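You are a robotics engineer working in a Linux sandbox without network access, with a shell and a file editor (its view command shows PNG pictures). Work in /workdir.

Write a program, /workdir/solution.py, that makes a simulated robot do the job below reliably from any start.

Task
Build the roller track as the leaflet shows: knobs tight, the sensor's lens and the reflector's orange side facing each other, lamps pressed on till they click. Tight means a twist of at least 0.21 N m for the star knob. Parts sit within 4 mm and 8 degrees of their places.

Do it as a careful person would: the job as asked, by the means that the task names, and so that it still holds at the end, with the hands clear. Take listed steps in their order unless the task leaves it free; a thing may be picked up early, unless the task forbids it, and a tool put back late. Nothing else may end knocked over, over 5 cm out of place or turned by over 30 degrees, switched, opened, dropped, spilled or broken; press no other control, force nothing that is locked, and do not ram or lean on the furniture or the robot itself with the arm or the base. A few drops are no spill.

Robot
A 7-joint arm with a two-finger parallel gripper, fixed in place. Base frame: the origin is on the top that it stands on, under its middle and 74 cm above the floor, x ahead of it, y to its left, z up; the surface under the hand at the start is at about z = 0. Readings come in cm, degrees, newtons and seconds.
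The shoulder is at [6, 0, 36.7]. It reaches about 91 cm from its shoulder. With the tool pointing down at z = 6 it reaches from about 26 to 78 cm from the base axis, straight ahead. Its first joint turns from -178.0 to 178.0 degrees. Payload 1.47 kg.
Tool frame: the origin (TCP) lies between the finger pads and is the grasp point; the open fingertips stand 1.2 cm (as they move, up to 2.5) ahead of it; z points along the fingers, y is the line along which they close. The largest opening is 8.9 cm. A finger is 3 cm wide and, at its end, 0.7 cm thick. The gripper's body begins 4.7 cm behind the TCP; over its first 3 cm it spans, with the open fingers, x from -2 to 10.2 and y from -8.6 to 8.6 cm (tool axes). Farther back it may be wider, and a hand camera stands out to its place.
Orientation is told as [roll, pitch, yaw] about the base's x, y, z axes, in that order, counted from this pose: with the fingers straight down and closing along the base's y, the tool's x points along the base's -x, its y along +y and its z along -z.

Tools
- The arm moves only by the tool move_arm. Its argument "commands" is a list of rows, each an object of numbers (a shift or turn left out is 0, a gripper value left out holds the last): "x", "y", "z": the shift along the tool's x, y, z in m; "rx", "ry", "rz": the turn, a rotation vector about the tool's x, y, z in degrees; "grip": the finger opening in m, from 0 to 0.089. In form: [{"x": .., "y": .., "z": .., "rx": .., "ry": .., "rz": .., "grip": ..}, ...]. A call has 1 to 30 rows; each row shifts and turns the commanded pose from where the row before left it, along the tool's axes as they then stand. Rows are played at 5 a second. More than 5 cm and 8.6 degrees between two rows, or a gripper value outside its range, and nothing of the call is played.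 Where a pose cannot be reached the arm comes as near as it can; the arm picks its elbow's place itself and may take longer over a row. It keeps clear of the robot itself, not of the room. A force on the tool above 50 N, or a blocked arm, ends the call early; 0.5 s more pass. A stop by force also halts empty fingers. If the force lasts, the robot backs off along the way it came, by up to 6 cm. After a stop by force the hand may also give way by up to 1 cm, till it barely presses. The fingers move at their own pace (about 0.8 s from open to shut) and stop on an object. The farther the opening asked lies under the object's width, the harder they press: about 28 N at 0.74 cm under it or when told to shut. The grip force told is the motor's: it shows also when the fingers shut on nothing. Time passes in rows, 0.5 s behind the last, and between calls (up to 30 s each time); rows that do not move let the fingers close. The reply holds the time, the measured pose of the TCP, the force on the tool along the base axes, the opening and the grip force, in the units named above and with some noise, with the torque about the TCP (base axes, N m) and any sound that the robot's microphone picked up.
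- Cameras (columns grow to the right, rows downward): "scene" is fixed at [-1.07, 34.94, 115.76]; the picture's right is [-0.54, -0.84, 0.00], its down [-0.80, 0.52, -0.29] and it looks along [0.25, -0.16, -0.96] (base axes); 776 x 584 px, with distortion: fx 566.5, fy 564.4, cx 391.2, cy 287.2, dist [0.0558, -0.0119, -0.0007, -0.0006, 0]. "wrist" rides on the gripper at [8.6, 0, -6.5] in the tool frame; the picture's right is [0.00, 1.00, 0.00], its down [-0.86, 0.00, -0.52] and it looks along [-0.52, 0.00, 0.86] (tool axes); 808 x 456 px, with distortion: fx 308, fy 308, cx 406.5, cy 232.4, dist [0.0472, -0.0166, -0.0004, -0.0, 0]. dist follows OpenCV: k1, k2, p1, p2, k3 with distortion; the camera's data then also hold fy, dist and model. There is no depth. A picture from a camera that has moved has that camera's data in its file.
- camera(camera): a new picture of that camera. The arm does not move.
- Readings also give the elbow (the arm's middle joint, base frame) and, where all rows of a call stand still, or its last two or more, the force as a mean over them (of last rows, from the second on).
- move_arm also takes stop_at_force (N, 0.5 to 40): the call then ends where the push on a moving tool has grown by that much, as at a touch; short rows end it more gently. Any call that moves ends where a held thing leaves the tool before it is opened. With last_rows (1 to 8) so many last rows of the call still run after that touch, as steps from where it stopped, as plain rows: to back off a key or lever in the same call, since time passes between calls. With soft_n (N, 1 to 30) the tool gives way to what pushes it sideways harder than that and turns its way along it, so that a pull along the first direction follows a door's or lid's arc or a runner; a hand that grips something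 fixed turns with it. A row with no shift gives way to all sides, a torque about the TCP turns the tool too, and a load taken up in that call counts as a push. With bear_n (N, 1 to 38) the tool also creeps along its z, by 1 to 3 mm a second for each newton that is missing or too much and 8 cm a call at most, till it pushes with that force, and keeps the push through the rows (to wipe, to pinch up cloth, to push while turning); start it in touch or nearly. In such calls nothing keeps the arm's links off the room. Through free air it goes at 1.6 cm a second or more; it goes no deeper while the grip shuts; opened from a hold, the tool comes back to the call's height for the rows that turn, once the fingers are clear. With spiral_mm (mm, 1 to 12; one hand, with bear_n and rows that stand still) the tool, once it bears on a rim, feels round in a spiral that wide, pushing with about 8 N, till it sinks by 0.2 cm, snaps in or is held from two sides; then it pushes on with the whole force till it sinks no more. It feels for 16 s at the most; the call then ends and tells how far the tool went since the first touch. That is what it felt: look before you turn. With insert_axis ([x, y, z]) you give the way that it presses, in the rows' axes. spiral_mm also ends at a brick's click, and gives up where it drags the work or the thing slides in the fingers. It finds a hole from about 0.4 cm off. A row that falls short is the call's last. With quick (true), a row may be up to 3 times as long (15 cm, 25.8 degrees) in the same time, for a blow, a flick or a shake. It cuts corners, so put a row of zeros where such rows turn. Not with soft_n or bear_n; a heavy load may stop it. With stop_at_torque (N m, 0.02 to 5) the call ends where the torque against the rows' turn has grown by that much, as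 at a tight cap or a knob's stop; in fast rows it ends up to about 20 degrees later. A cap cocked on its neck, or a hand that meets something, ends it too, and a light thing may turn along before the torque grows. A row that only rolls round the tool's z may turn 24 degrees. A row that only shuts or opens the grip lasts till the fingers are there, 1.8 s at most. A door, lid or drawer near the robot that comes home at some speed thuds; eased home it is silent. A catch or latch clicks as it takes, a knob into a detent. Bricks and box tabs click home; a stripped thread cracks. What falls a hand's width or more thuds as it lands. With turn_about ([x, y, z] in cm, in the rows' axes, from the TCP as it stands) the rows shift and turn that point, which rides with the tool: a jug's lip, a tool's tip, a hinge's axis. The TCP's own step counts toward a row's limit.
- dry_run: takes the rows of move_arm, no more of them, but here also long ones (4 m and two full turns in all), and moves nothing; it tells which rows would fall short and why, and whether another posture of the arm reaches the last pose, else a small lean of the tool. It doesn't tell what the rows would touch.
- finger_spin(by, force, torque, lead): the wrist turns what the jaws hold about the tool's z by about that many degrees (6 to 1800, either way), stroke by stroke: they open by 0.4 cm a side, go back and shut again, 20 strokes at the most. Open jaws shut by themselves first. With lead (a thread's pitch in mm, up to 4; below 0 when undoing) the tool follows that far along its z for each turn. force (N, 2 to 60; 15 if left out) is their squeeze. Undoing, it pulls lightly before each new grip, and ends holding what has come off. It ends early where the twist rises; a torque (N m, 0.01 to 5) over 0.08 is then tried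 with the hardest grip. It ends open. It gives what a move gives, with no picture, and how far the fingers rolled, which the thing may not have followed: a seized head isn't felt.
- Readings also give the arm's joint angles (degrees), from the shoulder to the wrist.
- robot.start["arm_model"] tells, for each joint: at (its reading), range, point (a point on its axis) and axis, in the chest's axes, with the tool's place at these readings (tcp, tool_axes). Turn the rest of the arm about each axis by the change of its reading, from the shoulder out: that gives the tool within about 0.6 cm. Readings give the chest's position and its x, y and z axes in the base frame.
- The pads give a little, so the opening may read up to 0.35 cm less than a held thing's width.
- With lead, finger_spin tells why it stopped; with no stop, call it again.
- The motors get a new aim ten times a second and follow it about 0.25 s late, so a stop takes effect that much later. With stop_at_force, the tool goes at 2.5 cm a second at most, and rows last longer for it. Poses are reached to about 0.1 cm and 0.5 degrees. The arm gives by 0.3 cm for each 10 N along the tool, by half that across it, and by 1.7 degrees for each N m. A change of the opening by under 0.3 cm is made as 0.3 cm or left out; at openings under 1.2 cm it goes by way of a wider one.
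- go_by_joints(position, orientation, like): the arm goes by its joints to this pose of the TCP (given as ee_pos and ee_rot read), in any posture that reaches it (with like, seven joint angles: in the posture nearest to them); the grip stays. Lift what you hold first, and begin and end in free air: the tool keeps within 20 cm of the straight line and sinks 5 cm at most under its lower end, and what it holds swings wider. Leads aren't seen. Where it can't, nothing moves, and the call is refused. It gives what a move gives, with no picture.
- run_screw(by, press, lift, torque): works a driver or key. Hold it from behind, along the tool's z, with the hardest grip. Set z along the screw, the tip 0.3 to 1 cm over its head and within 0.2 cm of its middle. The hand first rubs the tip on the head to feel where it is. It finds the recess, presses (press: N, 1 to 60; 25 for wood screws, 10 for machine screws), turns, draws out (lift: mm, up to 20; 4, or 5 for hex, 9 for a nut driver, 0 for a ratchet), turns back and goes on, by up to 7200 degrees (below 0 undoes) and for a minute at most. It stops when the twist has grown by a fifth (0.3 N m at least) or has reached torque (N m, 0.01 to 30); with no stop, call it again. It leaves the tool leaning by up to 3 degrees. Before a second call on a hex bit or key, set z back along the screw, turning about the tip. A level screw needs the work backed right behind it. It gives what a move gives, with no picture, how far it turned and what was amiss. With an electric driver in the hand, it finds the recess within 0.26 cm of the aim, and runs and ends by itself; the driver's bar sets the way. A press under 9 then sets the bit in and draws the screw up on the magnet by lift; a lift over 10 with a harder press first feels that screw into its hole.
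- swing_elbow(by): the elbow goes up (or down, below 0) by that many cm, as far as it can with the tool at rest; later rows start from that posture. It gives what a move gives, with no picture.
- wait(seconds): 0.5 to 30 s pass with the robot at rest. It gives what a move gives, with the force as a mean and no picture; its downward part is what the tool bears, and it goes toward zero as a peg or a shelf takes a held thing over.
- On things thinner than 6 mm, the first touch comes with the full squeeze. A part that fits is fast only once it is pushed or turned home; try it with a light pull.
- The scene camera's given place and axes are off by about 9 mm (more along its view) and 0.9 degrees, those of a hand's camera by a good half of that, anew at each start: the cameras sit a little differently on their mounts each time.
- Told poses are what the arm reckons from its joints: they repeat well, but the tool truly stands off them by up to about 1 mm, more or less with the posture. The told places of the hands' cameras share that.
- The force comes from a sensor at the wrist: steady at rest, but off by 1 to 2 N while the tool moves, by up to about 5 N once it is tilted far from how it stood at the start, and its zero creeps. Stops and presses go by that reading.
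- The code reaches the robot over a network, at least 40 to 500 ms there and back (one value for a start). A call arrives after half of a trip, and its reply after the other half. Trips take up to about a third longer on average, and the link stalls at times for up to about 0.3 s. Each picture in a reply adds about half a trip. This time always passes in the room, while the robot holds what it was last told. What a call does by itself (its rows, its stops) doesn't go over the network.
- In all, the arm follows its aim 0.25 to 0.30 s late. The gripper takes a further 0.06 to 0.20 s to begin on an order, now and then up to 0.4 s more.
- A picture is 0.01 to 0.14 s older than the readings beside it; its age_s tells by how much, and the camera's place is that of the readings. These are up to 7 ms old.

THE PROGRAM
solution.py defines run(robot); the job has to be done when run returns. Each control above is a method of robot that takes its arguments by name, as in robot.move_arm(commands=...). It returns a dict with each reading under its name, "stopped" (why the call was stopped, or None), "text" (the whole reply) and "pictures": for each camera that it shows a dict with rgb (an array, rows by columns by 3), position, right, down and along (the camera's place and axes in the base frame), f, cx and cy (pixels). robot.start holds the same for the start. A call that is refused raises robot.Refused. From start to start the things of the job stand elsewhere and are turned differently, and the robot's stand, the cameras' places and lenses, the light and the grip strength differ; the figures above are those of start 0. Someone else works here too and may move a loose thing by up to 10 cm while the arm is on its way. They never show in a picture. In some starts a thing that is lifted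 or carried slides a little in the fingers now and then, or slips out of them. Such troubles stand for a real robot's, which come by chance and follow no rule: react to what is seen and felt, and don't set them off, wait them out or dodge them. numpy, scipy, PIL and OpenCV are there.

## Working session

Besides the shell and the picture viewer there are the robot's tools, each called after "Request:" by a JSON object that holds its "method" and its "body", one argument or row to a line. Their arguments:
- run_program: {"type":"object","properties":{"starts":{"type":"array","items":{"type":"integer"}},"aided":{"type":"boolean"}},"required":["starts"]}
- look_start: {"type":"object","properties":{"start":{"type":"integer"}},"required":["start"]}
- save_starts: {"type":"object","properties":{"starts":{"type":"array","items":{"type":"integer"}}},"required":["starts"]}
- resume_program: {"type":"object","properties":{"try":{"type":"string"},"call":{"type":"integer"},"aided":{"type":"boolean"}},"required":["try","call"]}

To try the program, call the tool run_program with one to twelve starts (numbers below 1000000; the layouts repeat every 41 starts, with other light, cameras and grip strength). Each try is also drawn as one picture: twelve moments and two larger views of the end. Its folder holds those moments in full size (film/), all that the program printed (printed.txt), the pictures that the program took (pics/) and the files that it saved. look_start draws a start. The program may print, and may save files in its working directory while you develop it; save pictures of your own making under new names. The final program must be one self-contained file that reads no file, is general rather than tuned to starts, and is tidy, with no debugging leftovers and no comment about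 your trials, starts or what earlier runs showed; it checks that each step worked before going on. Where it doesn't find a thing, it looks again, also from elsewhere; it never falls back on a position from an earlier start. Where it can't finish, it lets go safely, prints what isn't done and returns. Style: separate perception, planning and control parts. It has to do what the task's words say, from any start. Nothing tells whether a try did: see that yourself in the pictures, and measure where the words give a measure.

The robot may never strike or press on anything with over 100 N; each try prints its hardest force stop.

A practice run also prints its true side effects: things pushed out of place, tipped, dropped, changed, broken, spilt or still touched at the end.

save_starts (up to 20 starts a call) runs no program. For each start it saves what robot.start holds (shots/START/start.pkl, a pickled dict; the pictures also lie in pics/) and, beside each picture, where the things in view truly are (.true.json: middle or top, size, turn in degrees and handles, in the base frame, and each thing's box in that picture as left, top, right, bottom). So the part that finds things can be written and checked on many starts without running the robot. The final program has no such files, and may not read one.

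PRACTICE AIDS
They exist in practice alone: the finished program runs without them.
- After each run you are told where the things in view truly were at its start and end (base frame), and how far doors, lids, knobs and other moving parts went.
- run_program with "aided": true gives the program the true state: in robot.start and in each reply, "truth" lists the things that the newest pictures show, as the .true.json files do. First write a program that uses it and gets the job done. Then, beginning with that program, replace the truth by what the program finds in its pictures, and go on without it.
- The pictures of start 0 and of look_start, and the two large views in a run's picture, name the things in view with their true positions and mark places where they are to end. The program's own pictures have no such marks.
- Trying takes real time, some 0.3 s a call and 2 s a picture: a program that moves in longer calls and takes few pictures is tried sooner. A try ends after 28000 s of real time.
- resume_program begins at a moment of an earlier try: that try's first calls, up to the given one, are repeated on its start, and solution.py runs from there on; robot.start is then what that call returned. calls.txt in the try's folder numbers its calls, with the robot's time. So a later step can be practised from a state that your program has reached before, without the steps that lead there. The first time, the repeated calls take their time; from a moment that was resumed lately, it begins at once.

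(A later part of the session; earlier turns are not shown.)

```bash
cd /workdir && cat src/e_finding.py
```

```text
# ======================================================================================
# Perception: finding the frame, the holders and the parts
# ======================================================================================

CELL = 0.5
SURE, LIKELY, DOUBTFUL = 0.6, 0.46, 0.3


class Plot:
    """A level grid on which the evidence of several views is gathered."""

    def __init__(self, centre, half_x, half_y):
        self.centre = centre
        self.cells = np.stack(np.meshgrid(np.arange(-half_x, half_x, CELL), np.arange(-half_y, half_y, CELL), [0.0],
                                          indexing='ij'), -1)[:, :, 0]

    def points(self, height):
        return apply(self.centre, self.cells + height * Z)

    def evidence(self, views, paint, height):
        """For each cell, the share of the views that show the paint there at this height."""
        points, seen, shown = self.points(height), 0.3, 0.0
        for view in views:
            weight, like = view.testimony(points, paint)
            seen, shown = seen + weight, shown + weight * like
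        return shown / seen

    def best_matches(self, evidence, template, size, count, apart_by):
        """Flat poses where a template, a function of |x| and |y|, agrees best with the evidence."""
        steps = np.arange(-size, size + CELL / 2, CELL)
        offsets = np.stack(np.meshgrid(steps, steps, indexing='ij'), -1)
        yaws = np.arange(0, 180, 3.0)
        scores = []
        for yaw in yaws:
            kernel = template(*np.abs(np.moveaxis(offsets @ spin(2, yaw)[:2, :2], -1, 0))).astype(np.float32)
            scores.append(cv2.filter2D(evidence.astype(np.float32), -1, kernel / kernel[kernel > 0].sum(),
                                       borderType=cv2.BORDER_CONSTANT))
        best, turn, matches = np.max(scores, 0), np.argmax(scores, 0), []
        for _ in range(count):
            cell = np.unravel_index(best.argmax(), best.shape)
            place = flat_pose(*self.cells[cell][:2], yaws[turn[cell]])
            matches.append((best[cell], self.centre @ place))
            best[(np.abs(apply(inverse(place), self.cells)[..., :2]) < apart_by).all(-1)] = -np.inf
        return matches


def spot_frame(views):
    """Roughly where the frame's two blue bars are, its x pointing away from the robot, and how sure that is."""
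    plot = Plot(pose((30, 0, 0)), 55, 75)
    points, seen, blue = plot.points(5.5), 0.3, 0.0
    for view in views:
        pixels = view.project(points)
        seen, blue = seen + view.shows(pixels), blue + view.shows(pixels) * view.likeness(BLUE, pixels)
    score, frame = plot.best_matches(np.sqrt(blue / seen), lambda x, y: np.where(
        (np.abs(x - 9.6) < 1.8) & (y < 20.5), 1, -0.4 * ((np.abs(x - 9.6) < 5) & (y < 24))), 28, 1, 1)[0]
    return (frame if frame[:3, 0] @ frame[:3, 3] > 0 else frame @ turned(2, 180)), score


def bar_template(half_x, half_y, rim=1.0):
    return lambda x, y: np.where((x < half_x) & (y < half_y), 1, -0.6 * ((x < half_x + rim) & (y < half_y + rim)))


def nearest_views(views, point, count):
    """The views that show a point best."""
    def merit(view):
        hidden = view.depth is not None and not view.reaches(point)[0]
        return length(point - view.eye) * (2.0 if hidden else 1)
    return sorted((view for view in views if view.shows(view.project(point), 10)), key=merit)[:count]


FLAT = stiffness_of((3, 3, 0.02), (0.05, 0.05, 15))


def find_leaflet(frame, views):
    """The leaflet stands beyond the lamp's side: it is where the warm paper ends at its borders."""
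    border = [(y, z) for y in (-1, 1) for z in np.linspace(-0.9, 0.9, 12)]
    border = np.array(border + [(y, z) for z, y in border])
    sheet = pose(LEAFLET.centre[0], LEAFLET.axes[0])
    places = np.array([frame @ flat_pose(x, y, yaw)
                       for x in range(13, 31) for y in range(-12, 13) for yaw in range(-24, 25, 3)])
    views, score = nearest_views(views[::-1], apply(frame, (29, 0, 13)), 6), 0.0
    for sign in (1, -1):
        probes = apply(sheet, np.c_[np.zeros(len(border)), border * (LEAFLET.half[0, 1:] - 0.9 * sign)])
        points = places[:, None, :3, 3] + probes @ np.swapaxes(places[:, :3, :3], 1, 2)
        for view in views:
            pixels = view.project(points)
            score = score + sign * ((view.likeness(PAPER, pixels) - 0.5) * view.shows(pixels)).sum(1)
    return fit(LEAFLET[:1], places[np.argmax(score)], views, FRAME.at(frame), FLAT, (8, 5, 3), gap=8.0)[0]


def find_holder(shape, half_x, half_y, wood, plot, views, others, telltale=None):
    """The pose of the rack or the board, from the evidence of wood; what stands on its plate tells the way round."""
    place = plot.best_matches(wood, bar_template(half_x, half_y, 2.5), half_x + 8, 1, 1)[0][1]
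    views = nearest_views(views, place[:3, 3], 4)
    place = max((fit(shape, place @ turned(2, turn), views, others, FLAT, (12, 8, 5, 3, 2), gap=6.0) for turn in (0, 180)),
                key=lambda found: found[1])[0]
    ways = [fit(shape, place @ flat_pose(shift, 0, turn), views, others, FLAT, (6, 4, 3, 2), gap=6.0)
            for turn in (0, 180) for shift in (0, -2.1, 2.1, -4.2, 4.2)]

    def merit(way, score):
        score += fit(shape[1:], way, views, others, FLAT / 0.1 ** 2, (3, 2), gap=3.0)[1]
        return score + (agreement(telltale, np.array(rack_places(telltale, way)), views)[1].max() / 2 if telltale else 0)

    return max(ways, key=lambda way: merit(*way))[0]


def agreement(kind, places, views, thinning=1):
    """For each pose of a part: how much its paints speak for it, and the share of them that is seen."""
    gain, total = np.zeros(len(places)), np.full(len(places), 1e-6)
    turns = np.swapaxes(places[:, :3, :3], 1, 2)
    for paint in np.unique(kind.paints):
        cue = {WHITE: BRIGHT, METAL: SHINY}.get(paint, paint)
        if cue in kind.cues or (cue < METAL and not kind.bar):
            chosen = np.nonzero(kind.paints == paint)[0][::thinning]
            points, normals = places[:, None, :3, 3] + kind.points[chosen] @ turns, kind.normals[chosen] @ turns
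            for view in views:
                frontal = dot(normals, unit(view.eye - points))
                near_side = np.nonzero(frontal > 0)
                if len(near_side[0]):
                    weight, like = view.testimony(points[near_side], cue)
                    if cue == BRIGHT:
                        shaded = 0.6 * view.likeness(WHITE, view.project(points[near_side]))
                        like = np.where(normals[near_side][:, 2] > 0.7, 0.3 + 1.2 * like, shaded)
                    weight = weight * frontal[near_side]
                    gain += np.bincount(near_side[0], weight * (like - 0.45), len(places))
                    total += np.bincount(near_side[0], weight, len(places))
    return gain, gain / total + 0.45


def clues(kind, plot, views, known):
    """Spots where the paints suggest a part of this kind, as flat poses, the likeliest first."""
    heights = kind.bar[2] if kind.bar else (1.4, 2.8, 7.5, 8.8) if kind.round else (1.0, 2.4, 6.4, 7.6)
    ranked = []
    for cue in kind.cues:
        found, kept = [], []
        for height in heights:
            free = known.distance(plot.points(height), 3.0)
            needs_support = height > 3 and kind.round and not kind.bar
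            evidence = plot.evidence(views, cue, height) * (free > 0.4) * (free < (3 if needs_support else np.inf))
            if kind.bar:
                matches = plot.best_matches(evidence - (free < -0.05), bar_template(*kind.bar[:2], 0.6), kind.bar[1] + 1.5,
                                            kind.count + 8, (2.5, 1.3 * kind.bar[1]))
            else:
                spots = ndimage.gaussian_filter(evidence, 1.8) - 0.8 * ndimage.gaussian_filter(evidence, 5)
                peaks = np.argwhere((spots == ndimage.maximum_filter(spots, 5)) & (spots > 0.05))
                matches = [(2 * spots[i, j], plot.centre @ pose(plot.cells[i, j])) for i, j in peaks]
            found += [(strength, shifted(place, height * Z)) for strength, place in matches if strength > 0.12]
        for _, place in sorted(found, key=lambda clue: -clue[0])[:60]:
            if all(apart(place, other)[0] > 1.8 for other in kept):
                kept.append(place)
        ranked += enumerate(kept)
    return [place for _, place in sorted(ranked, key=lambda clue: clue[0])]


def resting_guesses(kind, clue, views, known):
    """Poses in which a part may rest level at a clue: the best shift of each rest and turn."""
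    spot, groups = clue[:3, 3], []
    below = spot[2] + 0.5 - known.cast(spot + 0.5 * Z, -Z[None])[0][0]
    steps = np.arange(-1.2, 1.3, 0.6)
    shifts = [(x, y, 0) for x in steps for y in ([0] if kind.bar else steps)]
    for rest in kind.rests:
        if kind.bar:
            turns, hub = (0,) if kind.round else (0, 180), np.zeros(3)
            floors = {0.0, max(0.0, spot[2] - apply(rest, kind.middle)[2])}
        else:
            turns = (0,) if kind.round and abs(rest[2, 2]) > 0.99 else range(0, 360, 20)
            floors, hub = {0.0, round(max(below, 0.0), 1)}, apply(rest, kind.middle if kind.round else 6.4 * Z) * (1, 1, 0)
        for floor, turn in itertools.product(floors, turns):
            base = pose(spot * (1, 1, 0) + floor * Z, clue[:3, :3] @ spin(2, turn))
            groups.append([base @ shifted(rest, shift - hub) for shift in shifts])
    groups = np.array(groups)
    gains = agreement(kind, groups.reshape(-1, 4, 4), views, 3)[0].reshape(groups.shape[:2])
    return groups[np.arange(len(groups)), gains.argmax(1)]


def tumbled_guesses(kind, clue, views, known):
    """Poses in any attitude at a clue, bred in separate families from random ones by how well they suit the views."""
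    chance, families, brood, extent = np.random.default_rng(0), 12, 90, kind.size.max()
    count, thinning = families * brood, len(kind.points) // 100 + 1
    turns = Rotation.from_quat(chance.normal(size=(count, 4)))
    if kind.bar:
        rolls = np.c_[chance.normal(0, 12, count), chance.uniform(0, 360, count), 180 * chance.integers(2, size=count)]
        turns = Rotation.from_matrix(clue[:3, :3] @ spin(0, rolls[:, 0]) @ spin(2, rolls[:, 2]) @ spin(1, rolls[:, 1])
                                     @ kind.rests[0][:3, :3])
    middles = clue[:3, 3] + chance.normal(0, 0.5 + extent / 20, (count, 3))
    for spread in (1.0, 0.7, 0.5, 0.35, 0.25, 0.15, 0.1, 0.0):
        places = np.tile(np.eye(4), (count, 1, 1))
        places[:, :3, :3], places[:, :3, 3] = turns.as_matrix(), middles - turns.apply(kind.middle)
        points = places[:, None, :3, 3] + kind.points[::3 * thinning] @ np.swapaxes(places[:, :3, :3], 1, 2)
        sunk = np.maximum(-np.minimum(known.distance(points, 0.1), points[..., 2]), 0).sum(1)
        merit = agreement(kind, places, views, thinning)[0] - 3 * sunk
        best = merit.reshape(families, brood).argmax(1) + brood * np.arange(families)
        parents, noise = np.repeat(best, brood), spread * chance.normal(size=(count, 6)) * chance.random((count, 1)) * 2
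        noise[::brood] = 0
        middles = middles[parents] + noise[:, :3] * (0.4 + extent / 25)
        turns = turns[parents] * Rotation.from_rotvec(noise[:, 3:] * np.minimum(2.4 / np.sqrt(kind.size @ (1 - np.eye(3)) ** 2), 0.5) / 2)
    return places[best]


def upright_about_axis(kind, place):
    """The like pose of a round part whose x points up as far as it can."""
    if not kind.round or abs(place[2, 2]) > 0.95:
        return place
    return place @ turned(2, heading(place[2, :2]))


def loose(kind, place):
    return stiffness_of(1.5, (20, 20, 0.1 if kind.round else 20), place[:3, :3])


def judged(kind, place, views, known, stiffness, reaches=(6, 4, 3, 2, 2)):
    """A part's pose fitted to the views, and how well they bear it out (0 to 1)."""
    place, edges = fit(kind.shape, place, views, known, stiffness, reaches, 4.0 if kind.bar else 2.5, kind.middle)
    paints = agreement(kind, place[None], views)[1][0]
    sunk = max(-kind.foot(place), (kind.depths - known.distance(apply(place, kind.core), 2.0)).max())
    return place, edges * ramp(paints, 0.15, 0.6) * ramp(sunk, 1.1, 0.5)


def settled(kind, place, score, views, known):
    """The level pose in place of a fitted one, if the views bear that out as well."""
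    ups = [rest[2, :3] for rest in kind.rests]
    if kind.round and abs(place[2, 2]) < 0.7:
        ups = [unit(place[2, :3] * (1, 1, 0))]
    up = place[:3, :3] @ min(ups, key=lambda own: angle_between(own, place[2, :3]))
    middle = apply(place, kind.middle)
    level = pose(middle, aligning(up, Z) @ place[:3, :3]) @ pose(-kind.middle)
    floors = np.array([0.0, RAIL_PLATE, RACK_FLOOR, RACK_AXLE - 1.25, BOARD_TOP, RACK_TOP, FRAME_TOP + RAIL_PLATE])
    lift = min(floors - kind.foot(level), key=lambda rise: abs(rise) - 0.1 * (rise == -kind.foot(level)))
    if angle_between(up, Z) < 12 and abs(lift) < 0.35:
        level, level_score = judged(kind, shifted(level, lift * Z), views, known, FLAT, (3, 2, 2))
        if level_score > score - 0.05:
            return upright_about_axis(kind, level), level_score
    return upright_about_axis(kind, place), score


def slid_to_its_ends(kind, place, views, known):
    """A long part's pose, shifted lengthwise to where its ends are seen best."""
    axis, shifts = place[:3, kind.size.argmax()], np.arange(-3.6, 3.7, 0.2)
    merit = -0.02 * np.abs(shifts)
    for view in views:
        contour = Contour(kind.shape.at(place), view, known, 2.0)
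        weight = contour.border * np.abs(unit(contour.slope) @ axis) ** 2
        for i, shift in enumerate(shifts):
            contour.pixels = view.project(contour.points + shift * axis)
            offsets, quality = contour.search(2)
            merit[i] += (weight * quality * ramp(np.abs(offsets), 2.0, 0.7)).sum()
    return shifted(place, shifts[merit.argmax()] * axis)


def recognise(kind, clue, views, known, guesses):
    """The best pose of a part at a clue, and its score."""
    views = nearest_views(views, clue[:3, 3], 5)
    if not views:
        return clue, 0.0
    places = guesses(kind, clue, views, known)
    gains, shares = agreement(kind, places, views, 3)
    tried, fits = [], []
    for i in np.argsort(-gains):
        place = places[i]
        fresh = all(apart(place, other)[1] > (5 if kind.bar else 35) or abs(place[2, 3] - other[2, 3]) > 1 for other in tried)
        if shares[i] > 0.25 and len(tried) < (9 if kind is RAIL else 4) and fresh:
            tried.append(place)
            fits.append(judged(kind, place, views, known, loose(kind, place)))
    place, score = max(fits, key=lambda found: found[1], default=(clue, 0.0))
    if kind.bar and score > 0.1:
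        slid = slid_to_its_ends(kind, place, views, known)
        place, score = max((place, score), judged(kind, slid, views, known, loose(kind, slid), (3, 2, 2)),
                           key=lambda found: found[1])
    return settled(kind, place, score, views, known) if score > 0.2 else (place, score)


def confirm(kind, hint, views, known):
    """The pose of a part that is expected at a hint, and its score."""
    views = nearest_views(views, apply(hint, kind.middle), 5)
    if not views or agreement(kind, hint[None], views)[1][0] < 0.25:
        return hint, 0.0
    place, score = judged(kind, hint, views, known, loose(kind, hint), (5, 3, 2, 2))
    return settled(kind, place, score, views, known) if score > 0.2 else (place, score)


def is_free(kind, place, known):
    """Whether a pose is not taken by the known things; the underside may well touch them."""
    return np.mean(known.distance(apply(place, kind.points[kind.normals @ place[2, :3] > -0.5]), 0.5) < 0.1) < 0.3


def find_parts(kind, wanted, plot, views, known, hints, guesses, credible):
    """Up to so many credible poses of parts of a kind that the views show beside the known things, with their scores."""
    sure, unsure = [], []

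    def best():
        found, taken = list(sure), known
        for place, score in sorted(unsure, key=lambda candidate: -candidate[1]):
            if len(found) < wanted and is_free(kind, place, taken):
                found.append((place, score))
                taken = taken + kind.shape.at(place)
        return found

    def attempts():
        for hint in hints:
            if is_free(kind, hint, known):
                yield confirm(kind, hint, views, known)
        for rank, clue in enumerate(clues(kind, plot, views, known)[:2 * wanted + 40]):
            if rank > 2 * wanted + 10 and sum(score > LIKELY for _, score in best()) == wanted:
                break
            if known.distance(clue[None, :3, 3])[0] > 0:
                yield recognise(kind, clue, views, known, guesses)

    for place, score in attempts():
        if credible(kind, place, score) and is_free(kind, place, known):
            (sure if score > SURE else unsure).append((place, score))
            known = known + kind.shape.at(place) if score > SURE else known
        if len(sure) == wanted:
            break
    return best()


def rack_places(kind, rack):
    """Where the rack can hold parts of a kind."""
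    if kind is END_STOP:
        return [rack @ pose((RACK_STOP, 0, RACK_FLOOR + 3.5))]
    return [rack @ pose((x, 0, RACK_AXLE), LYING) for x in RACK_SLOTS if kind in (STEEL_ROLLER, BRAKE_ROLLER)]
```

```bash
cd /workdir && cat src/f_scene.py
```

```text
# ======================================================================================
# Perception: what is known to be where
# ======================================================================================

RESTING = stiffness_of((1, 1, 0.06), (1, 1, 10))


class Part:
    def __init__(self, kind, place, score):
        self.kind, self.pose, self.score = kind, place, score
        self.step = None
        self.front_known = kind.mark is None
        self.verified = self.trusted = self.clear = False

    def solid(self):
        return self.kind.shape.at(self.pose)

    def middle(self):
        return apply(self.pose, self.kind.middle)


def facing(kind, place, views):
    """The pose turned about the stem so that the mark is where the views show it, and whether they leave no doubt."""
    front = (kind.paints == kind.mark) & (kind.normals[:, 0] > 0.9)
    options = [place @ turned(2, turn) for turn in range(0, 360, 90 if kind is SENSOR else 180)]
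    votes = np.zeros(len(options))
    for (i, option), view in itertools.product(enumerate(options), views):
        points = apply(option, kind.points[front])
        weight, like = view.testimony(points, kind.mark)
        votes[i] += np.mean(weight * ramp(unit(view.eye - points) @ option[:3, 0], 0.1, 0.5) * (like - 0.35))
    second, first = np.sort(votes)[-2:]
    return options[votes.argmax()], first - second > 0.15


def misfit(step, place, frame):
    """How far (cm, degrees) a part's pose is from its place in the track."""
    kind, goal = step.kind, frame @ step.place
    far = length(apply(place, kind.middle) - apply(goal, kind.middle))
    if kind.round:
        turn = angle_between(place[:3, 2], goal[:3, 2])
        return far, min(turn, 180 - turn) if kind.bar else turn
    return far, min(apart(place, goal @ turn)[1] for turn in kind.alike)


def sits(step, place, frame):
    far, turn = misfit(step, place, frame)
    return far < 0.35 and turn < 6


def recorded(records, kind, place, reach):
    """How many of some records, each a kind and a spot, are about a part with this pose."""
    return sum(other is kind and length(spot - apply(place, kind.middle)) < reach for other, spot in records)


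class Scene:
    """The frame, the furniture and the parts, as the pictures have shown them.

    Blanks record where a closer look found nothing. Doubts record where one view did not bear a part out;
    a part that is then found there again is trusted.
    """

    def __init__(self, frame):
        self.frame = frame
        self.backdrop = self.furniture = FRAME.at(frame) + PEDESTAL
        self.rack = None
        self.parts = []
        self.blanks, self.doubts = [], []

    def solid(self, *without):
        return union([self.furniture] + [part.solid() for part in self.parts if part not in without])

    def obstacles(self, *without):
        return self.solid(*without) + WALL.at(self.frame)

    def loose(self, kind=None):
        return [part for part in self.parts if part.step is None and kind in (None, part.kind)]

    def fitted(self, step):
        return next((part for part in self.parts if part.step is step), None)

    def missing(self, kind):
        return kind.count - sum(part.kind is kind for part in self.parts)

    def prepare(self, views, *without):
        fitted = [part.solid() for part in self.parts if part.step and part not in without]
        for view in views:
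            view.learn_backdrop(union([self.backdrop] + fitted))

    def find_furniture(self, views):
        self.backdrop = union([FRAME.at(self.frame), PEDESTAL, LEAFLET.at(find_leaflet(self.frame, views))])
        self.prepare(views)
        plot = Plot(self.frame, *(BENCH - 2))
        wood = plot.evidence(views, WOOD, 1.0)
        laden = ndimage.grey_closing(np.maximum(wood, plot.evidence(views, ORANGE, 1.8)), 9)
        rack = find_holder(RACK, 18, 9.45, laden, plot, views, self.backdrop, END_STOP)
        self.rack = rack if self.rack is None or apart(rack, self.rack)[0] > 3 else self.rack
        wood *= RACK.at(self.rack).distance(plot.points(0.5)) > 2
        board = find_holder(BOARD, 15, 5.5, wood, plot, views, self.backdrop)
        self.furniture = union([self.backdrop, RACK.at(self.rack), BOARD.at(board)])

    def search(self, views, forgotten, spot=None, guesses=resting_guesses):
        """Drops some parts, then looks for all that are missing: closely about a spot, or on the whole bench."""
        self.parts = [part for part in self.parts if part not in forgotten]
        self.prepare(views)
        plot = Plot(self.frame, *(BENCH - 2)) if spot is None else Plot(pose(spot * (1, 1, 0)), 30, 30)

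        def former(kind, place):
            middle = apply(place, kind.middle)
            return [old for old in forgotten if old.kind is kind and length(old.middle() - middle) < 0.6]

        def credible(kind, place, score):
            """A spot that was found blank once needs strong evidence; if it keeps coming up, it is believed."""
            blanks = recorded(self.blanks, kind, place, 3)
            if blanks > 1 or any(old.verified for old in former(kind, place)):
                return score > DOUBTFUL
            return score > (SURE if blanks else DOUBTFUL if spot is None else LIKELY)

        for kind in filter(self.missing, KINDS):
            hints = [part.pose for part in forgotten if part.kind is kind] + rack_places(kind, self.rack)
            hints += [self.frame @ step.place for step in STEPS if step.kind is kind]
            for place, score in find_parts(kind, self.missing(kind), plot, views, self.solid(), hints, guesses, credible):
                part = Part(kind, place, score)
                if not part.front_known:
                    self.make_out(part, views, next((old.pose for old in former(kind, place) if old.front_known), None))
                close = spot is not None and length(part.middle() - spot) < 15
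                part.verified = close or (part.score > SURE and part.front_known)
                part.trusted = recorded(self.doubts, kind, part.pose, 0.4) > 0
                self.parts.append(part)

    def find_anew(self, parts, views, spot):
        """Looks for some parts about a spot, at rest or else tumbled anyhow; tells whether they were found."""
        former = list(self.parts)
        if parts:
            self.search(views, parts, spot)
        unsure = [part for part in self.parts if part not in former and part.score < SURE]
        if unsure or any(self.missing(part.kind) for part in parts):
            self.search(views, unsure, spot, tumbled_guesses)
        return not any(self.missing(part.kind) for part in parts)

    def displaced(self, views):
        """The fitted parts that close and clear views do not show in their places; a tight knob stays where it is."""
        found = []
        for part in (part for part in self.parts if part.step and part.step.fixing != 'screwed'):
            good = [view for view in views if length(view.eye - part.middle()) < 31 and self.exposure(part, view) > 0.65]
            if len(good) > 2:
                self.prepare(good, part)
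                front, sure = facing(part.kind, part.pose, good) if part.kind.mark else (part.pose, False)
                part.pose = front if sure else part.pose
                (_, there), (place, nearby) = (judged(part.kind, part.pose, good, self.solid(part), stiffness, (4, 3, 2))
                                               for stiffness in (stiffness_of(0.05, 0.3), loose(part.kind, part.pose)))
                moved = there < 0.6 * nearby and not sits(part.step, place, self.frame)
                if nearby < 0.28 or moved or not sits(part.step, part.pose, self.frame):
                    found.append(part)
        return found

    def make_out(self, part, views, former_pose):
        """Settles which way a newly found part faces: as the views show, else as it did before."""
        place, sure = facing(part.kind, part.pose, views)
        part.front_known = sure or former_pose is not None
        part.pose, part.score = judged(part.kind, former_pose if part.front_known and not sure else place,
                                       nearest_views(views, part.middle(), 5), self.solid(part), RESTING, (3, 2, 2))

    def exposure(self, part, view):
        """The share of a part's near side that a view can show."""
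        points = apply(part.pose, part.kind.points)
        points = points[((view.eye - points) * (part.kind.normals @ part.pose[:3, :3].T)).sum(1) > 0][::2]
        depth = (self.solid(part) + view.fingers()).cast(view.eye, unit(points - view.eye))[0]
        return np.mean(view.shows(view.project(points)) & (depth > length(points - view.eye) - 0.3))

    def refitted(self, part, view):
        """A resting part's pose and score by one close view."""
        fits = [judged(part.kind, part.pose, [view], self.solid(part), RESTING, reaches)
                for reaches in ((4, 3, 2, 2), (12, 8, 5, 3, 2, 2))]
        return fits[0] if fits[0][1] > fits[1][1] - 0.05 else fits[1]

    def strays(self, view, target):
        """The loose parts about a target that a view does not show where they were."""
        near = [part for part in self.loose() if part is not target and not part.trusted
                and part.solid().distance(target.middle()[None], 20)[0] < 16 and self.exposure(part, view) > 0.6]
        return [part for part in near if self.refitted(part, view)[1] < 0.2]

    def held_pose(self, part, grip, view):
        """Where a view shows the part in the fingers: the tool's pose in the part's axes, and a score.

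        The end stop is seen edge on, so it is taken to have swung only if that is plain to see.
        """
        start, axes = view.tool @ inverse(grip.tool), view.tool[:3, :3]
        fits = [fit(part.kind.shape, start, [view], self.solid(part), stiffness_of((0.6, 0.04, 0.4), (0.7, swing, 0.7), axes),
                    reaches, 4.0, grip.point)
                for swing, reaches in ((0.4 if part.kind is END_STOP else 8, (5, 3, 2, 2)), (8, (28, 18, 12, 8, 5, 3, 2, 2)))]
        place, score = fits[0] if fits[0][1] > fits[1][1] - 0.05 else fits[1]
        return inverse(place) @ view.tool, score

    def frame_near(self, step, views, held):
        """The frame's pose as close views have it about a step's place; this takes out the arm's own error."""
        others = union([part.solid() for part in self.parts if part.step] + [held])
        place, score = fit(FRAME, self.frame, views, others, stiffness_of((0.15, 0.15, 0.05), (0.1, 0.1, 0.15)),
                           (5, 3, 2, 2), 4.0, step.place[:3, 3])
        return place if score > 0.2 else self.frame
```

```bash
cd /workdir && cat src/g_kinematics.py src/h_routes.py
```

```text
# ======================================================================================
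# Planning: the arm's postures
# ======================================================================================

SHOULDER = np.array([6.0, 0.0, 36.7])
UPPER_ARM, FOREARM, HAND = np.array([[5.25, 0, 29.3], [-7.75, 0, 34.25], [-7.6, 0, 24.68]])
JOINT_RANGE = np.array([[-175, 175], [-116, 118], [-175, 175], [-3, 175], [-175, 175], [-95, 178], [-175, 175]])
FLANGE = np.diag([-1.0, -1.0, 1.0])
DOWN = np.diag([-1.0, 1.0, -1.0])
HAND_BALLS = np.array([[0, 0, 0, 3], [0, -3.5, -7, 3.5], [0, 3.5, -7, 3.5], [0, 0, -13, 5], [0, 0, -19, 4],
                       [0, 0, -25, 4], [9, 0, -8.3, 2.6]])


def limbs(joints):
    """Elbow, wrist, TCP, and the axes of the forearm and of the tool, for joint angles."""
    q = np.moveaxis(joints, -1, 0)
    upper = spin(2, q[0]) @ spin(1, q[1]) @ spin(2, q[2])
    fore = upper @ spin(1, q[3])
    hand = fore @ spin(2, q[4]) @ spin(1, q[5])
    elbow = SHOULDER + upper @ UPPER_ARM
    wrist = elbow + fore @ FOREARM
    return elbow, wrist, wrist + hand @ HAND, fore, hand @ spin(2, q[6]) @ FLANGE


def tool_at(joints):
    _, _, tcp, _, axes = limbs(joints)
    return pose(tcp, axes)


def postures(tool):
    """All joint angles that reach a pose, in steps of the last joint."""
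    last = np.arange(-174.0, 175.0, 2.0)
    hand = tool[:3, :3] @ FLANGE @ spin(2, -last)
    span = tool[:3, 3] - hand @ HAND - SHOULDER
    line = unit(span)
    upper_length, fore_length = length(UPPER_ARM), length(FOREARM)
    cosine = ((span ** 2).sum(1) - upper_length ** 2 - fore_length ** 2) / (2 * upper_length * fore_length)
    bend = np.degrees(np.arccos(np.clip(cosine, -1, 1)) + np.arctan2(*UPPER_ARM[::2]) - np.arctan2(*FOREARM[::2]))
    flat = UPPER_ARM + spin(1, bend) @ FOREARM
    lean = np.degrees(np.arctan2(flat[:, 0], flat[:, 2]))
    along = (line * hand[:, :, 1]).sum(1)
    across = hand[:, :, 1] - along[:, None] * line
    share = -along / (np.tan(np.radians(bend - lean)) * length(across) + 1e-9)
    valid = (np.abs(cosine) < 0.985) & (np.abs(share) <= 1)
    last, hand, line, bend, lean, across, share = (a[valid] for a in (last, hand, line, bend, lean, unit(across), share))
    found = []
    for side in (1, -1):
        out = share[:, None] * across + side * np.sqrt(1 - share ** 2)[:, None] * np.cross(line, across)
        upper = np.stack([out, np.cross(line, out), line], 2) @ spin(1, -lean)
        wrist = np.swapaxes(upper @ spin(1, bend), 1, 2) @ hand
        for flip in (1, -1):
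            angles = np.degrees([np.arctan2(flip * upper[:, 1, 2], flip * upper[:, 0, 2]),
                                 flip * np.arccos(np.clip(upper[:, 2, 2], -1, 1)),
                                 np.arctan2(flip * upper[:, 2, 1], -flip * upper[:, 2, 0]),
                                 np.arctan2(-wrist[:, 0, 1], wrist[:, 1, 1]),
                                 np.arctan2(-wrist[:, 2, 0], wrist[:, 2, 2])])
            found.append(np.c_[angles[:3].T, bend, angles[3:].T, last])
    found = np.concatenate(found)
    return found[joint_room(found).min(1) > 3]


def to_segment(points, a, b):
    along = np.clip(((points - a) * (b - a)).sum(-1) / ((b - a) ** 2).sum(-1), 0, 1)
    return length(points - a - along[..., None] * (b - a))


def carried(joints, points):
    """Where points given in the tool's axes are, in each posture."""
    _, _, tcp, _, axes = limbs(joints)
    return tcp[..., None, :] + points @ np.swapaxes(axes, -1, -2)


def trunk_gap(joints, points=HAND_BALLS[:, :3], radii=HAND_BALLS[:, 3]):
    """How far balls that ride on the tool stay from the arm's column, shoulder and upper arm."""
    ends = (SHOULDER * (1, 1, 0), SHOULDER + 7.5 * spin(2, joints[..., 0])[..., None, :, 1], limbs(joints)[0][..., None, :])
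    centres = carried(joints, points)
    return np.min([(to_segment(centres, SHOULDER, end) - radii).min(-1) for end in ends], 0) - 5.4


def joint_room(joints):
    return np.minimum(joints - JOINT_RANGE[:, 0], JOINT_RANGE[:, 1] - joints)


def possible(joints):
    elbow, wrist = limbs(joints)[:2]
    from_mast = to_segment(np.array(MAST), elbow[..., :2], wrist[..., :2])
    return (joint_room(joints).min(-1) > 2.5) & (trunk_gap(joints) > 1.8) & (from_mast > 14.5)


def offsets(a, b):
    """The small steps from TCPs and axes a to those of b; a radian counts as 20 cm."""
    turn = b[1] @ np.swapaxes(a[1], -1, -2)
    return np.concatenate([b[0] - a[0], 10 * (turn[..., (2, 0, 1), (1, 2, 0)] - turn[..., (1, 2, 0), (2, 0, 1)])], -1)


def slopes_at(joints):
    """How the tool moves for a degree of each joint."""
    here, beside = (limbs(joints[..., None, :] + step)[2::2] for step in (0.0, 0.1 * np.eye(7)))
    return np.swapaxes(offsets(here, beside), -1, -2) * 10


def nimbleness(joints):
    """How freely postures let the tool move in every way: about 0.3 as a rule, 0 where the arm is singular."""
    return np.degrees(np.linalg.svd(slopes_at(joints), compute_uv=False)[..., -1]) / 20


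def strain(joints):
    """How awkward postures are: elbow aside or behind, limbs twisted, joints near their limits, hand near the trunk."""
    elbow, wrist = limbs(joints)[:2]
    line = unit(wrist - SHOULDER)
    aside = unit(np.cross(Z, line))
    swing = np.degrees(np.arctan2(((elbow - SHOULDER) * aside).sum(-1),
                                  ((elbow - SHOULDER) * np.cross(line, aside)).sum(-1)))
    return ((swing / 25) ** 2 + (np.clip(25 - joint_room(joints), 0, None) ** 2).sum(-1) / 200
            + (joints[..., 2] / 90) ** 2 + (joints[..., 4] / 110) ** 2 + np.clip(-elbow[..., 0] / 8, 0, None) ** 2
            + np.clip(2.5 - trunk_gap(joints) / 2.5, 0, None) ** 2 + np.clip(np.abs(joints[..., 2]) / 6 - 18, 0, None) ** 2)


def posture(tool, near=None):
    """The easiest posture for a pose (close to near, if given) and its strain; None if there is none."""
    options = postures(tool)
    options = options[possible(options)]
    if not len(options):
        return None, np.inf
    effort = strain(options)
    best = np.argmin(effort + (0 if near is None else ((options - near) ** 2).sum(1) / 60 ** 2))
    return options[best], effort[best]


def easy_postures(tool, near=None):
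    """A few unlike postures for a pose with their strains, the easiest first; a wrist twisted unlike near's counts."""
    options = postures(tool)
    options = options[possible(options)]
    efforts, found = strain(options) + (0 if near is None else ((options[:, 4] - near[4]) / 43) ** 2), []
    while len(options) and len(found) < 3:
        found.append((options[efforts.argmin()], efforts.min()))
        unlike = np.abs(options - found[-1][0]).max(1) > 35
        options, efforts = options[unlike], efforts[unlike]
    return found


def slide(joints, path):
    """The postures that the arm passes when rows lead it along poses; None if it would fall short."""
    passed = [joints]
    for before, after in zip([tool_at(joints)] + path, path):
        for tool in between(before, after, 1.5, 5.0):
            for _ in range(4):
                slopes, miss = slopes_at(joints), offsets(limbs(joints)[2::2], (tool[:3, 3], tool[:3, :3]))
                joints = joints + slopes.T @ np.linalg.solve(slopes @ slopes.T + 1e-4 * np.eye(6), miss)
                if length(miss) < 0.2:
                    break
            else:
                return None
            passed.append(joints)
    passed = np.array(passed)
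    return passed if possible(passed[1:]).all() else None


def pointing(yaw, tilt=0.0, roll=0.0):
    """Tool axes with the camera on the side of yaw; tilt swings the fingers toward that side."""
    return spin(2, yaw + 180) @ spin(1, tilt) @ spin(0, roll) @ DOWN


# ======================================================================================
# Planning: free room, and routes through it
# ======================================================================================

PALM_SKIN = PALM.skin(1.6)[0]
NO_POINTS = np.zeros((0, 3))
OPEN_HEIGHT = 34.0


@functools.lru_cache(maxsize=None)
def finger_skin(opening, spacing):
    fingers = finger_shapes(opening)
    pads = np.abs(fingers.centre[:, 2] - hand_tip(opening)) < 3
    return np.r_[fingers[pads].skin(spacing)[0], fingers[~pads].skin(2 * spacing)[0]]


def along(path, shift=0.8):
    """All poses on the straight ways from each pose of a path to the next."""
    return path[:1] + [step for before, after in zip(path, path[1:]) for step in between(before, after, shift)]


class Room:
    """The free room between the table and the obstacles on it."""

    def __init__(self, obstacles):
        self.obstacles = obstacles

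    def gaps(self, points, limit=2.0):
        return np.minimum(self.obstacles.distance(points, limit), points[..., 2] + 0.25)

    def swept(self, poses, points, limit=2.0):
        """For each pose, the least gap left by points that ride on it."""
        poses = np.array(poses)
        return self.gaps(poses[:, None, :3, 3] + points @ np.swapaxes(poses[:, :3, :3], 1, 2), limit).min(1)

    def hand_gap(self, poses, opening):
        """The least gap of the fingers; the palm has to keep farther off."""
        gap = self.swept(poses, finger_skin(round(opening, 1), 0.5), 1.0).min()
        return gap if gap < 0 else min(gap, self.swept(poses[::2] + poses[-1:], PALM_SKIN).min() - 0.7)

    def limb_gaps(self, joints):
        elbow, wrist = limbs(joints)[:2]
        balls = [wrist + share * (elbow - wrist) for share in np.linspace(0, 1, 6)] + [carried(joints, -25 * Z[None])[:, 0]]
        return self.gaps(np.stack(balls, 1), 12.0).min(1) - 6.5

    def leeway(self, joints, opening, load):
        """For each posture: the least gap to the things about, and to the arm itself."""
        own = np.minimum(trunk_gap(joints), trunk_gap(joints, load, 1.0) if len(load) else np.inf)
        points = carried(joints, np.r_[finger_skin(round(opening, 1), 1.2), PALM_SKIN[::3], load])
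        return np.minimum(self.gaps(points, 3.0).min(1), self.limb_gaps(joints)), own

    def way_into_the_open(self, tool, opening, load):
        """Poses that lead the hand up and out to where it has room on all sides, pointing down; none if it is shut in."""
        out, points = unit(tool[:3, 3] * (1, 1, 0)), np.r_[finger_skin(round(opening, 1), 1.2), PALM_SKIN, load]
        free = pose(45 * out + OPEN_HEIGHT * Z, aligning(tool[:3, 2], -Z) @ tool[:3, :3])
        least = min(self.swept([tool], points)[0] - 0.2, 1.0)
        ways = ([shifted(tool, by + max(24 - tool[2, 3], 2) * Z), free] for by in (0, -6 * out, 6 * out, -12 * out))
        return next((way for way in ways if self.swept(along([tool] + way), points).min() > least), [])

    def route(self, start, goal, opening, load=NO_POINTS, shunned=()):
        """Postures that lead from start to goal on straight joint lines, as low as is safe; None if none are found."""
        ends = np.array([start, goal])
        end_gaps, end_own = self.leeway(ends, opening, load)

        def free(joints):
            """Near its ends a route may be tighter than elsewhere. A laden arm keeps off singular postures."""
            gaps, own = self.leeway(joints, opening, load)
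            away = length(limbs(joints)[2][:, None] - limbs(ends)[2])
            turned_away = np.abs(joints[:, None] - ends).max(2)
            good = ((gaps >= np.minimum(2.5, (end_gaps - 0.4 + 0.15 * away).min(1)))
                    & (own >= np.minimum(3.5, (end_own - 0.4 + 0.02 * turned_away).min(1))))
            fine = possible(joints) & (nimbleness(joints) > 0.1 if len(load) else True)
            for other in shunned:
                fine &= np.abs(joints - other).max(1) > 15
            return good & (fine | (turned_away.min(1) < 15))

        def passable(a, b):
            line = np.linspace(a, b, int(np.abs(a - b).max() / 2) + 2)
            return free(line[::-5]).all() and free(line).all()

        if passable(start, goal):
            return [goal]
        above = waypoints(start, goal)
        route = shortest_route(np.r_[ends, above[possible(above) & free(above)]], passable)
        detour = None if route else grown_route(start, goal, passable, np.random.default_rng(len(shunned)))
        return shortest_route(np.array([start, goal] + detour[1:-1]), passable) if detour else route


def shortest_route(nodes, passable):
    """The cheapest chain of postures from the first of some to the second, or None."""
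    lengths, checked = leg_lengths(nodes), functools.lru_cache(None)(lambda i, j: passable(nodes[i], nodes[j]))
    while True:
        before, path = dijkstra(lengths, indices=0, return_predecessors=True)[1], [1]
        while path[0] > 0:
            path.insert(0, before[path[0]])
        if path[0] < 0:
            return None
        blocked = next((leg for leg in zip(path, path[1:]) if not checked(*sorted(leg))), None)
        if blocked is None:
            return list(nodes[path[1:]])
        lengths[blocked] = lengths[blocked[::-1]] = np.inf


def grown_route(start, goal, passable, chance):
    """A chain of postures found by growing a tree from each end toward random postures, or None."""
    trees = ([[start]], [[goal]])
    for i in range(3000):
        side = i % 2
        aim = start + chance.random(7) * (goal - start) + chance.normal(0, 20 + i / 80, 7)
        chain = min(trees[side], key=lambda chain: length(chain[-1] - aim))
        new = chain[-1] + unit(aim - chain[-1]) * chance.uniform(10, 50)
        tcp = limbs(new)[2]
        if possible(new) and tcp[2] < 60 and tcp[0] > -25 and passable(chain[-1], new):
            trees[side].append(chain + [new])
            other = min(trees[1 - side], key=lambda chain: length(chain[-1] - new))
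            if passable(new, other[-1]):
                return (chain + [new] + other[::-1])[::-1 if side else 1]
    return None


def leg_lengths(nodes):
    """The cost of going from each posture to each other: the tool's way, the joints' turn and a stop."""
    tcp, middle = limbs(nodes)[2], limbs((nodes[:, None] + nodes) / 2)[2]
    way = length(middle - tcp)
    return way + way.T + np.abs(nodes[:, None] - nodes).max(2) / 8 + 6


def waypoints(start, goal):
    """Postures above the ends of a route, drawn in or let out, and between them."""
    found = []
    for joints, height, pull in itertools.product((start, goal), (14, 20, 27, 36), (0, 0.6)):
        tool = tool_at(joints)
        out = tool[:3, 3] * (1, 1, 0)
        near = posture(shifted(tool, Z * max(3, height - tool[2, 3]) + pull * (44 * unit(out) - out)), joints)[0]
        found.append(joints if near is None else near)
    found = np.array(found)
    return np.r_[found, (found[:8] + found[8:]) / 2]


def hops(start, goal, bend):
    """Splits a joint line so that no hop bends off the straight way by more than bend cm, or twice as many degrees."""
    first, middle, last = (tool_at(joints) for joints in (start, (start + goal) / 2, goal))
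    far, turn = apart(middle, nudged(first, difference(first, last) / 2))
    if far < bend and turn < 2 * bend and np.abs(goal - start).max() < 150:
        return [goal]
    return hops(start, (start + goal) / 2, bend) + hops((start + goal) / 2, goal, bend)


def survey_postures(frame, turn=0):
    """Postures from which the hand's camera sees the whole bench; toward the mast the hand stays back and looks round."""
    found = []
    for azimuth, far in zip((100, 80, 60, 42, 22, 8, -10, -28, -45, -62, -80, -100), itertools.cycle((False, True))):
        yaw = heading(frame[:3, 0]) + azimuth + turn
        tools = (pose(spin(2, yaw - back) @ X * (56 if far else 40) + 38 * Z, pointing(yaw, 28 if far else 16))
                 for back in range(0, 70, 5))
        found += itertools.islice((joints for joints, effort in map(posture, tools) if effort < 1.3), 1)
    return found


def calibration_postures(frame):
    """Postures over the frame that differ by a roll of the last joint alone."""
    spot = apply(frame, (4, 0, 25))
    joints = posture(pose(spot, pointing(heading(spot - SHOULDER))))[0]
    return [np.r_[joints[:6], roll] for roll in (-135, -45, 45, 135)]


def viewing_postures(spot, seat, room, start, turn=0):
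    """Postures from which the hand's camera sees a spot from above and from all sides that it can."""
    outward, found = heading(spot - SHOULDER) + turn, []
    sides = [[(outward + side + more, tilt) for more, tilt in ((0, 0), (-25, 0), (25, 0), (0, 12))] for side in (-80, 0, 80)]
    above = [(outward + more, tilt) for tilt in (31, 18) for more in (0, -50, 50)]
    behind = [(outward + more, tilt) for tilt in (58, 48) for more in (0, -30, 30)]
    for choices in [above, *sides, behind]:
        for distance, (yaw, tilt) in itertools.product((25, 32, 40), choices):
            axes = pointing(yaw, tilt)
            tool = pose(spot - axes @ (seat[:3, 3] + seat[:3, 2] * distance), axes)
            if room.swept([tool], np.r_[finger_skin(WIDE, 1.2), PALM_SKIN], 4.0)[0] > 3.5:
                joints, effort = posture(tool, found[-1] if found else start)
                if effort < 7 and joints[3] < 160 and room.limb_gaps(joints[None])[0] > 3:
                    found.append(joints)
                    break
    return found
```

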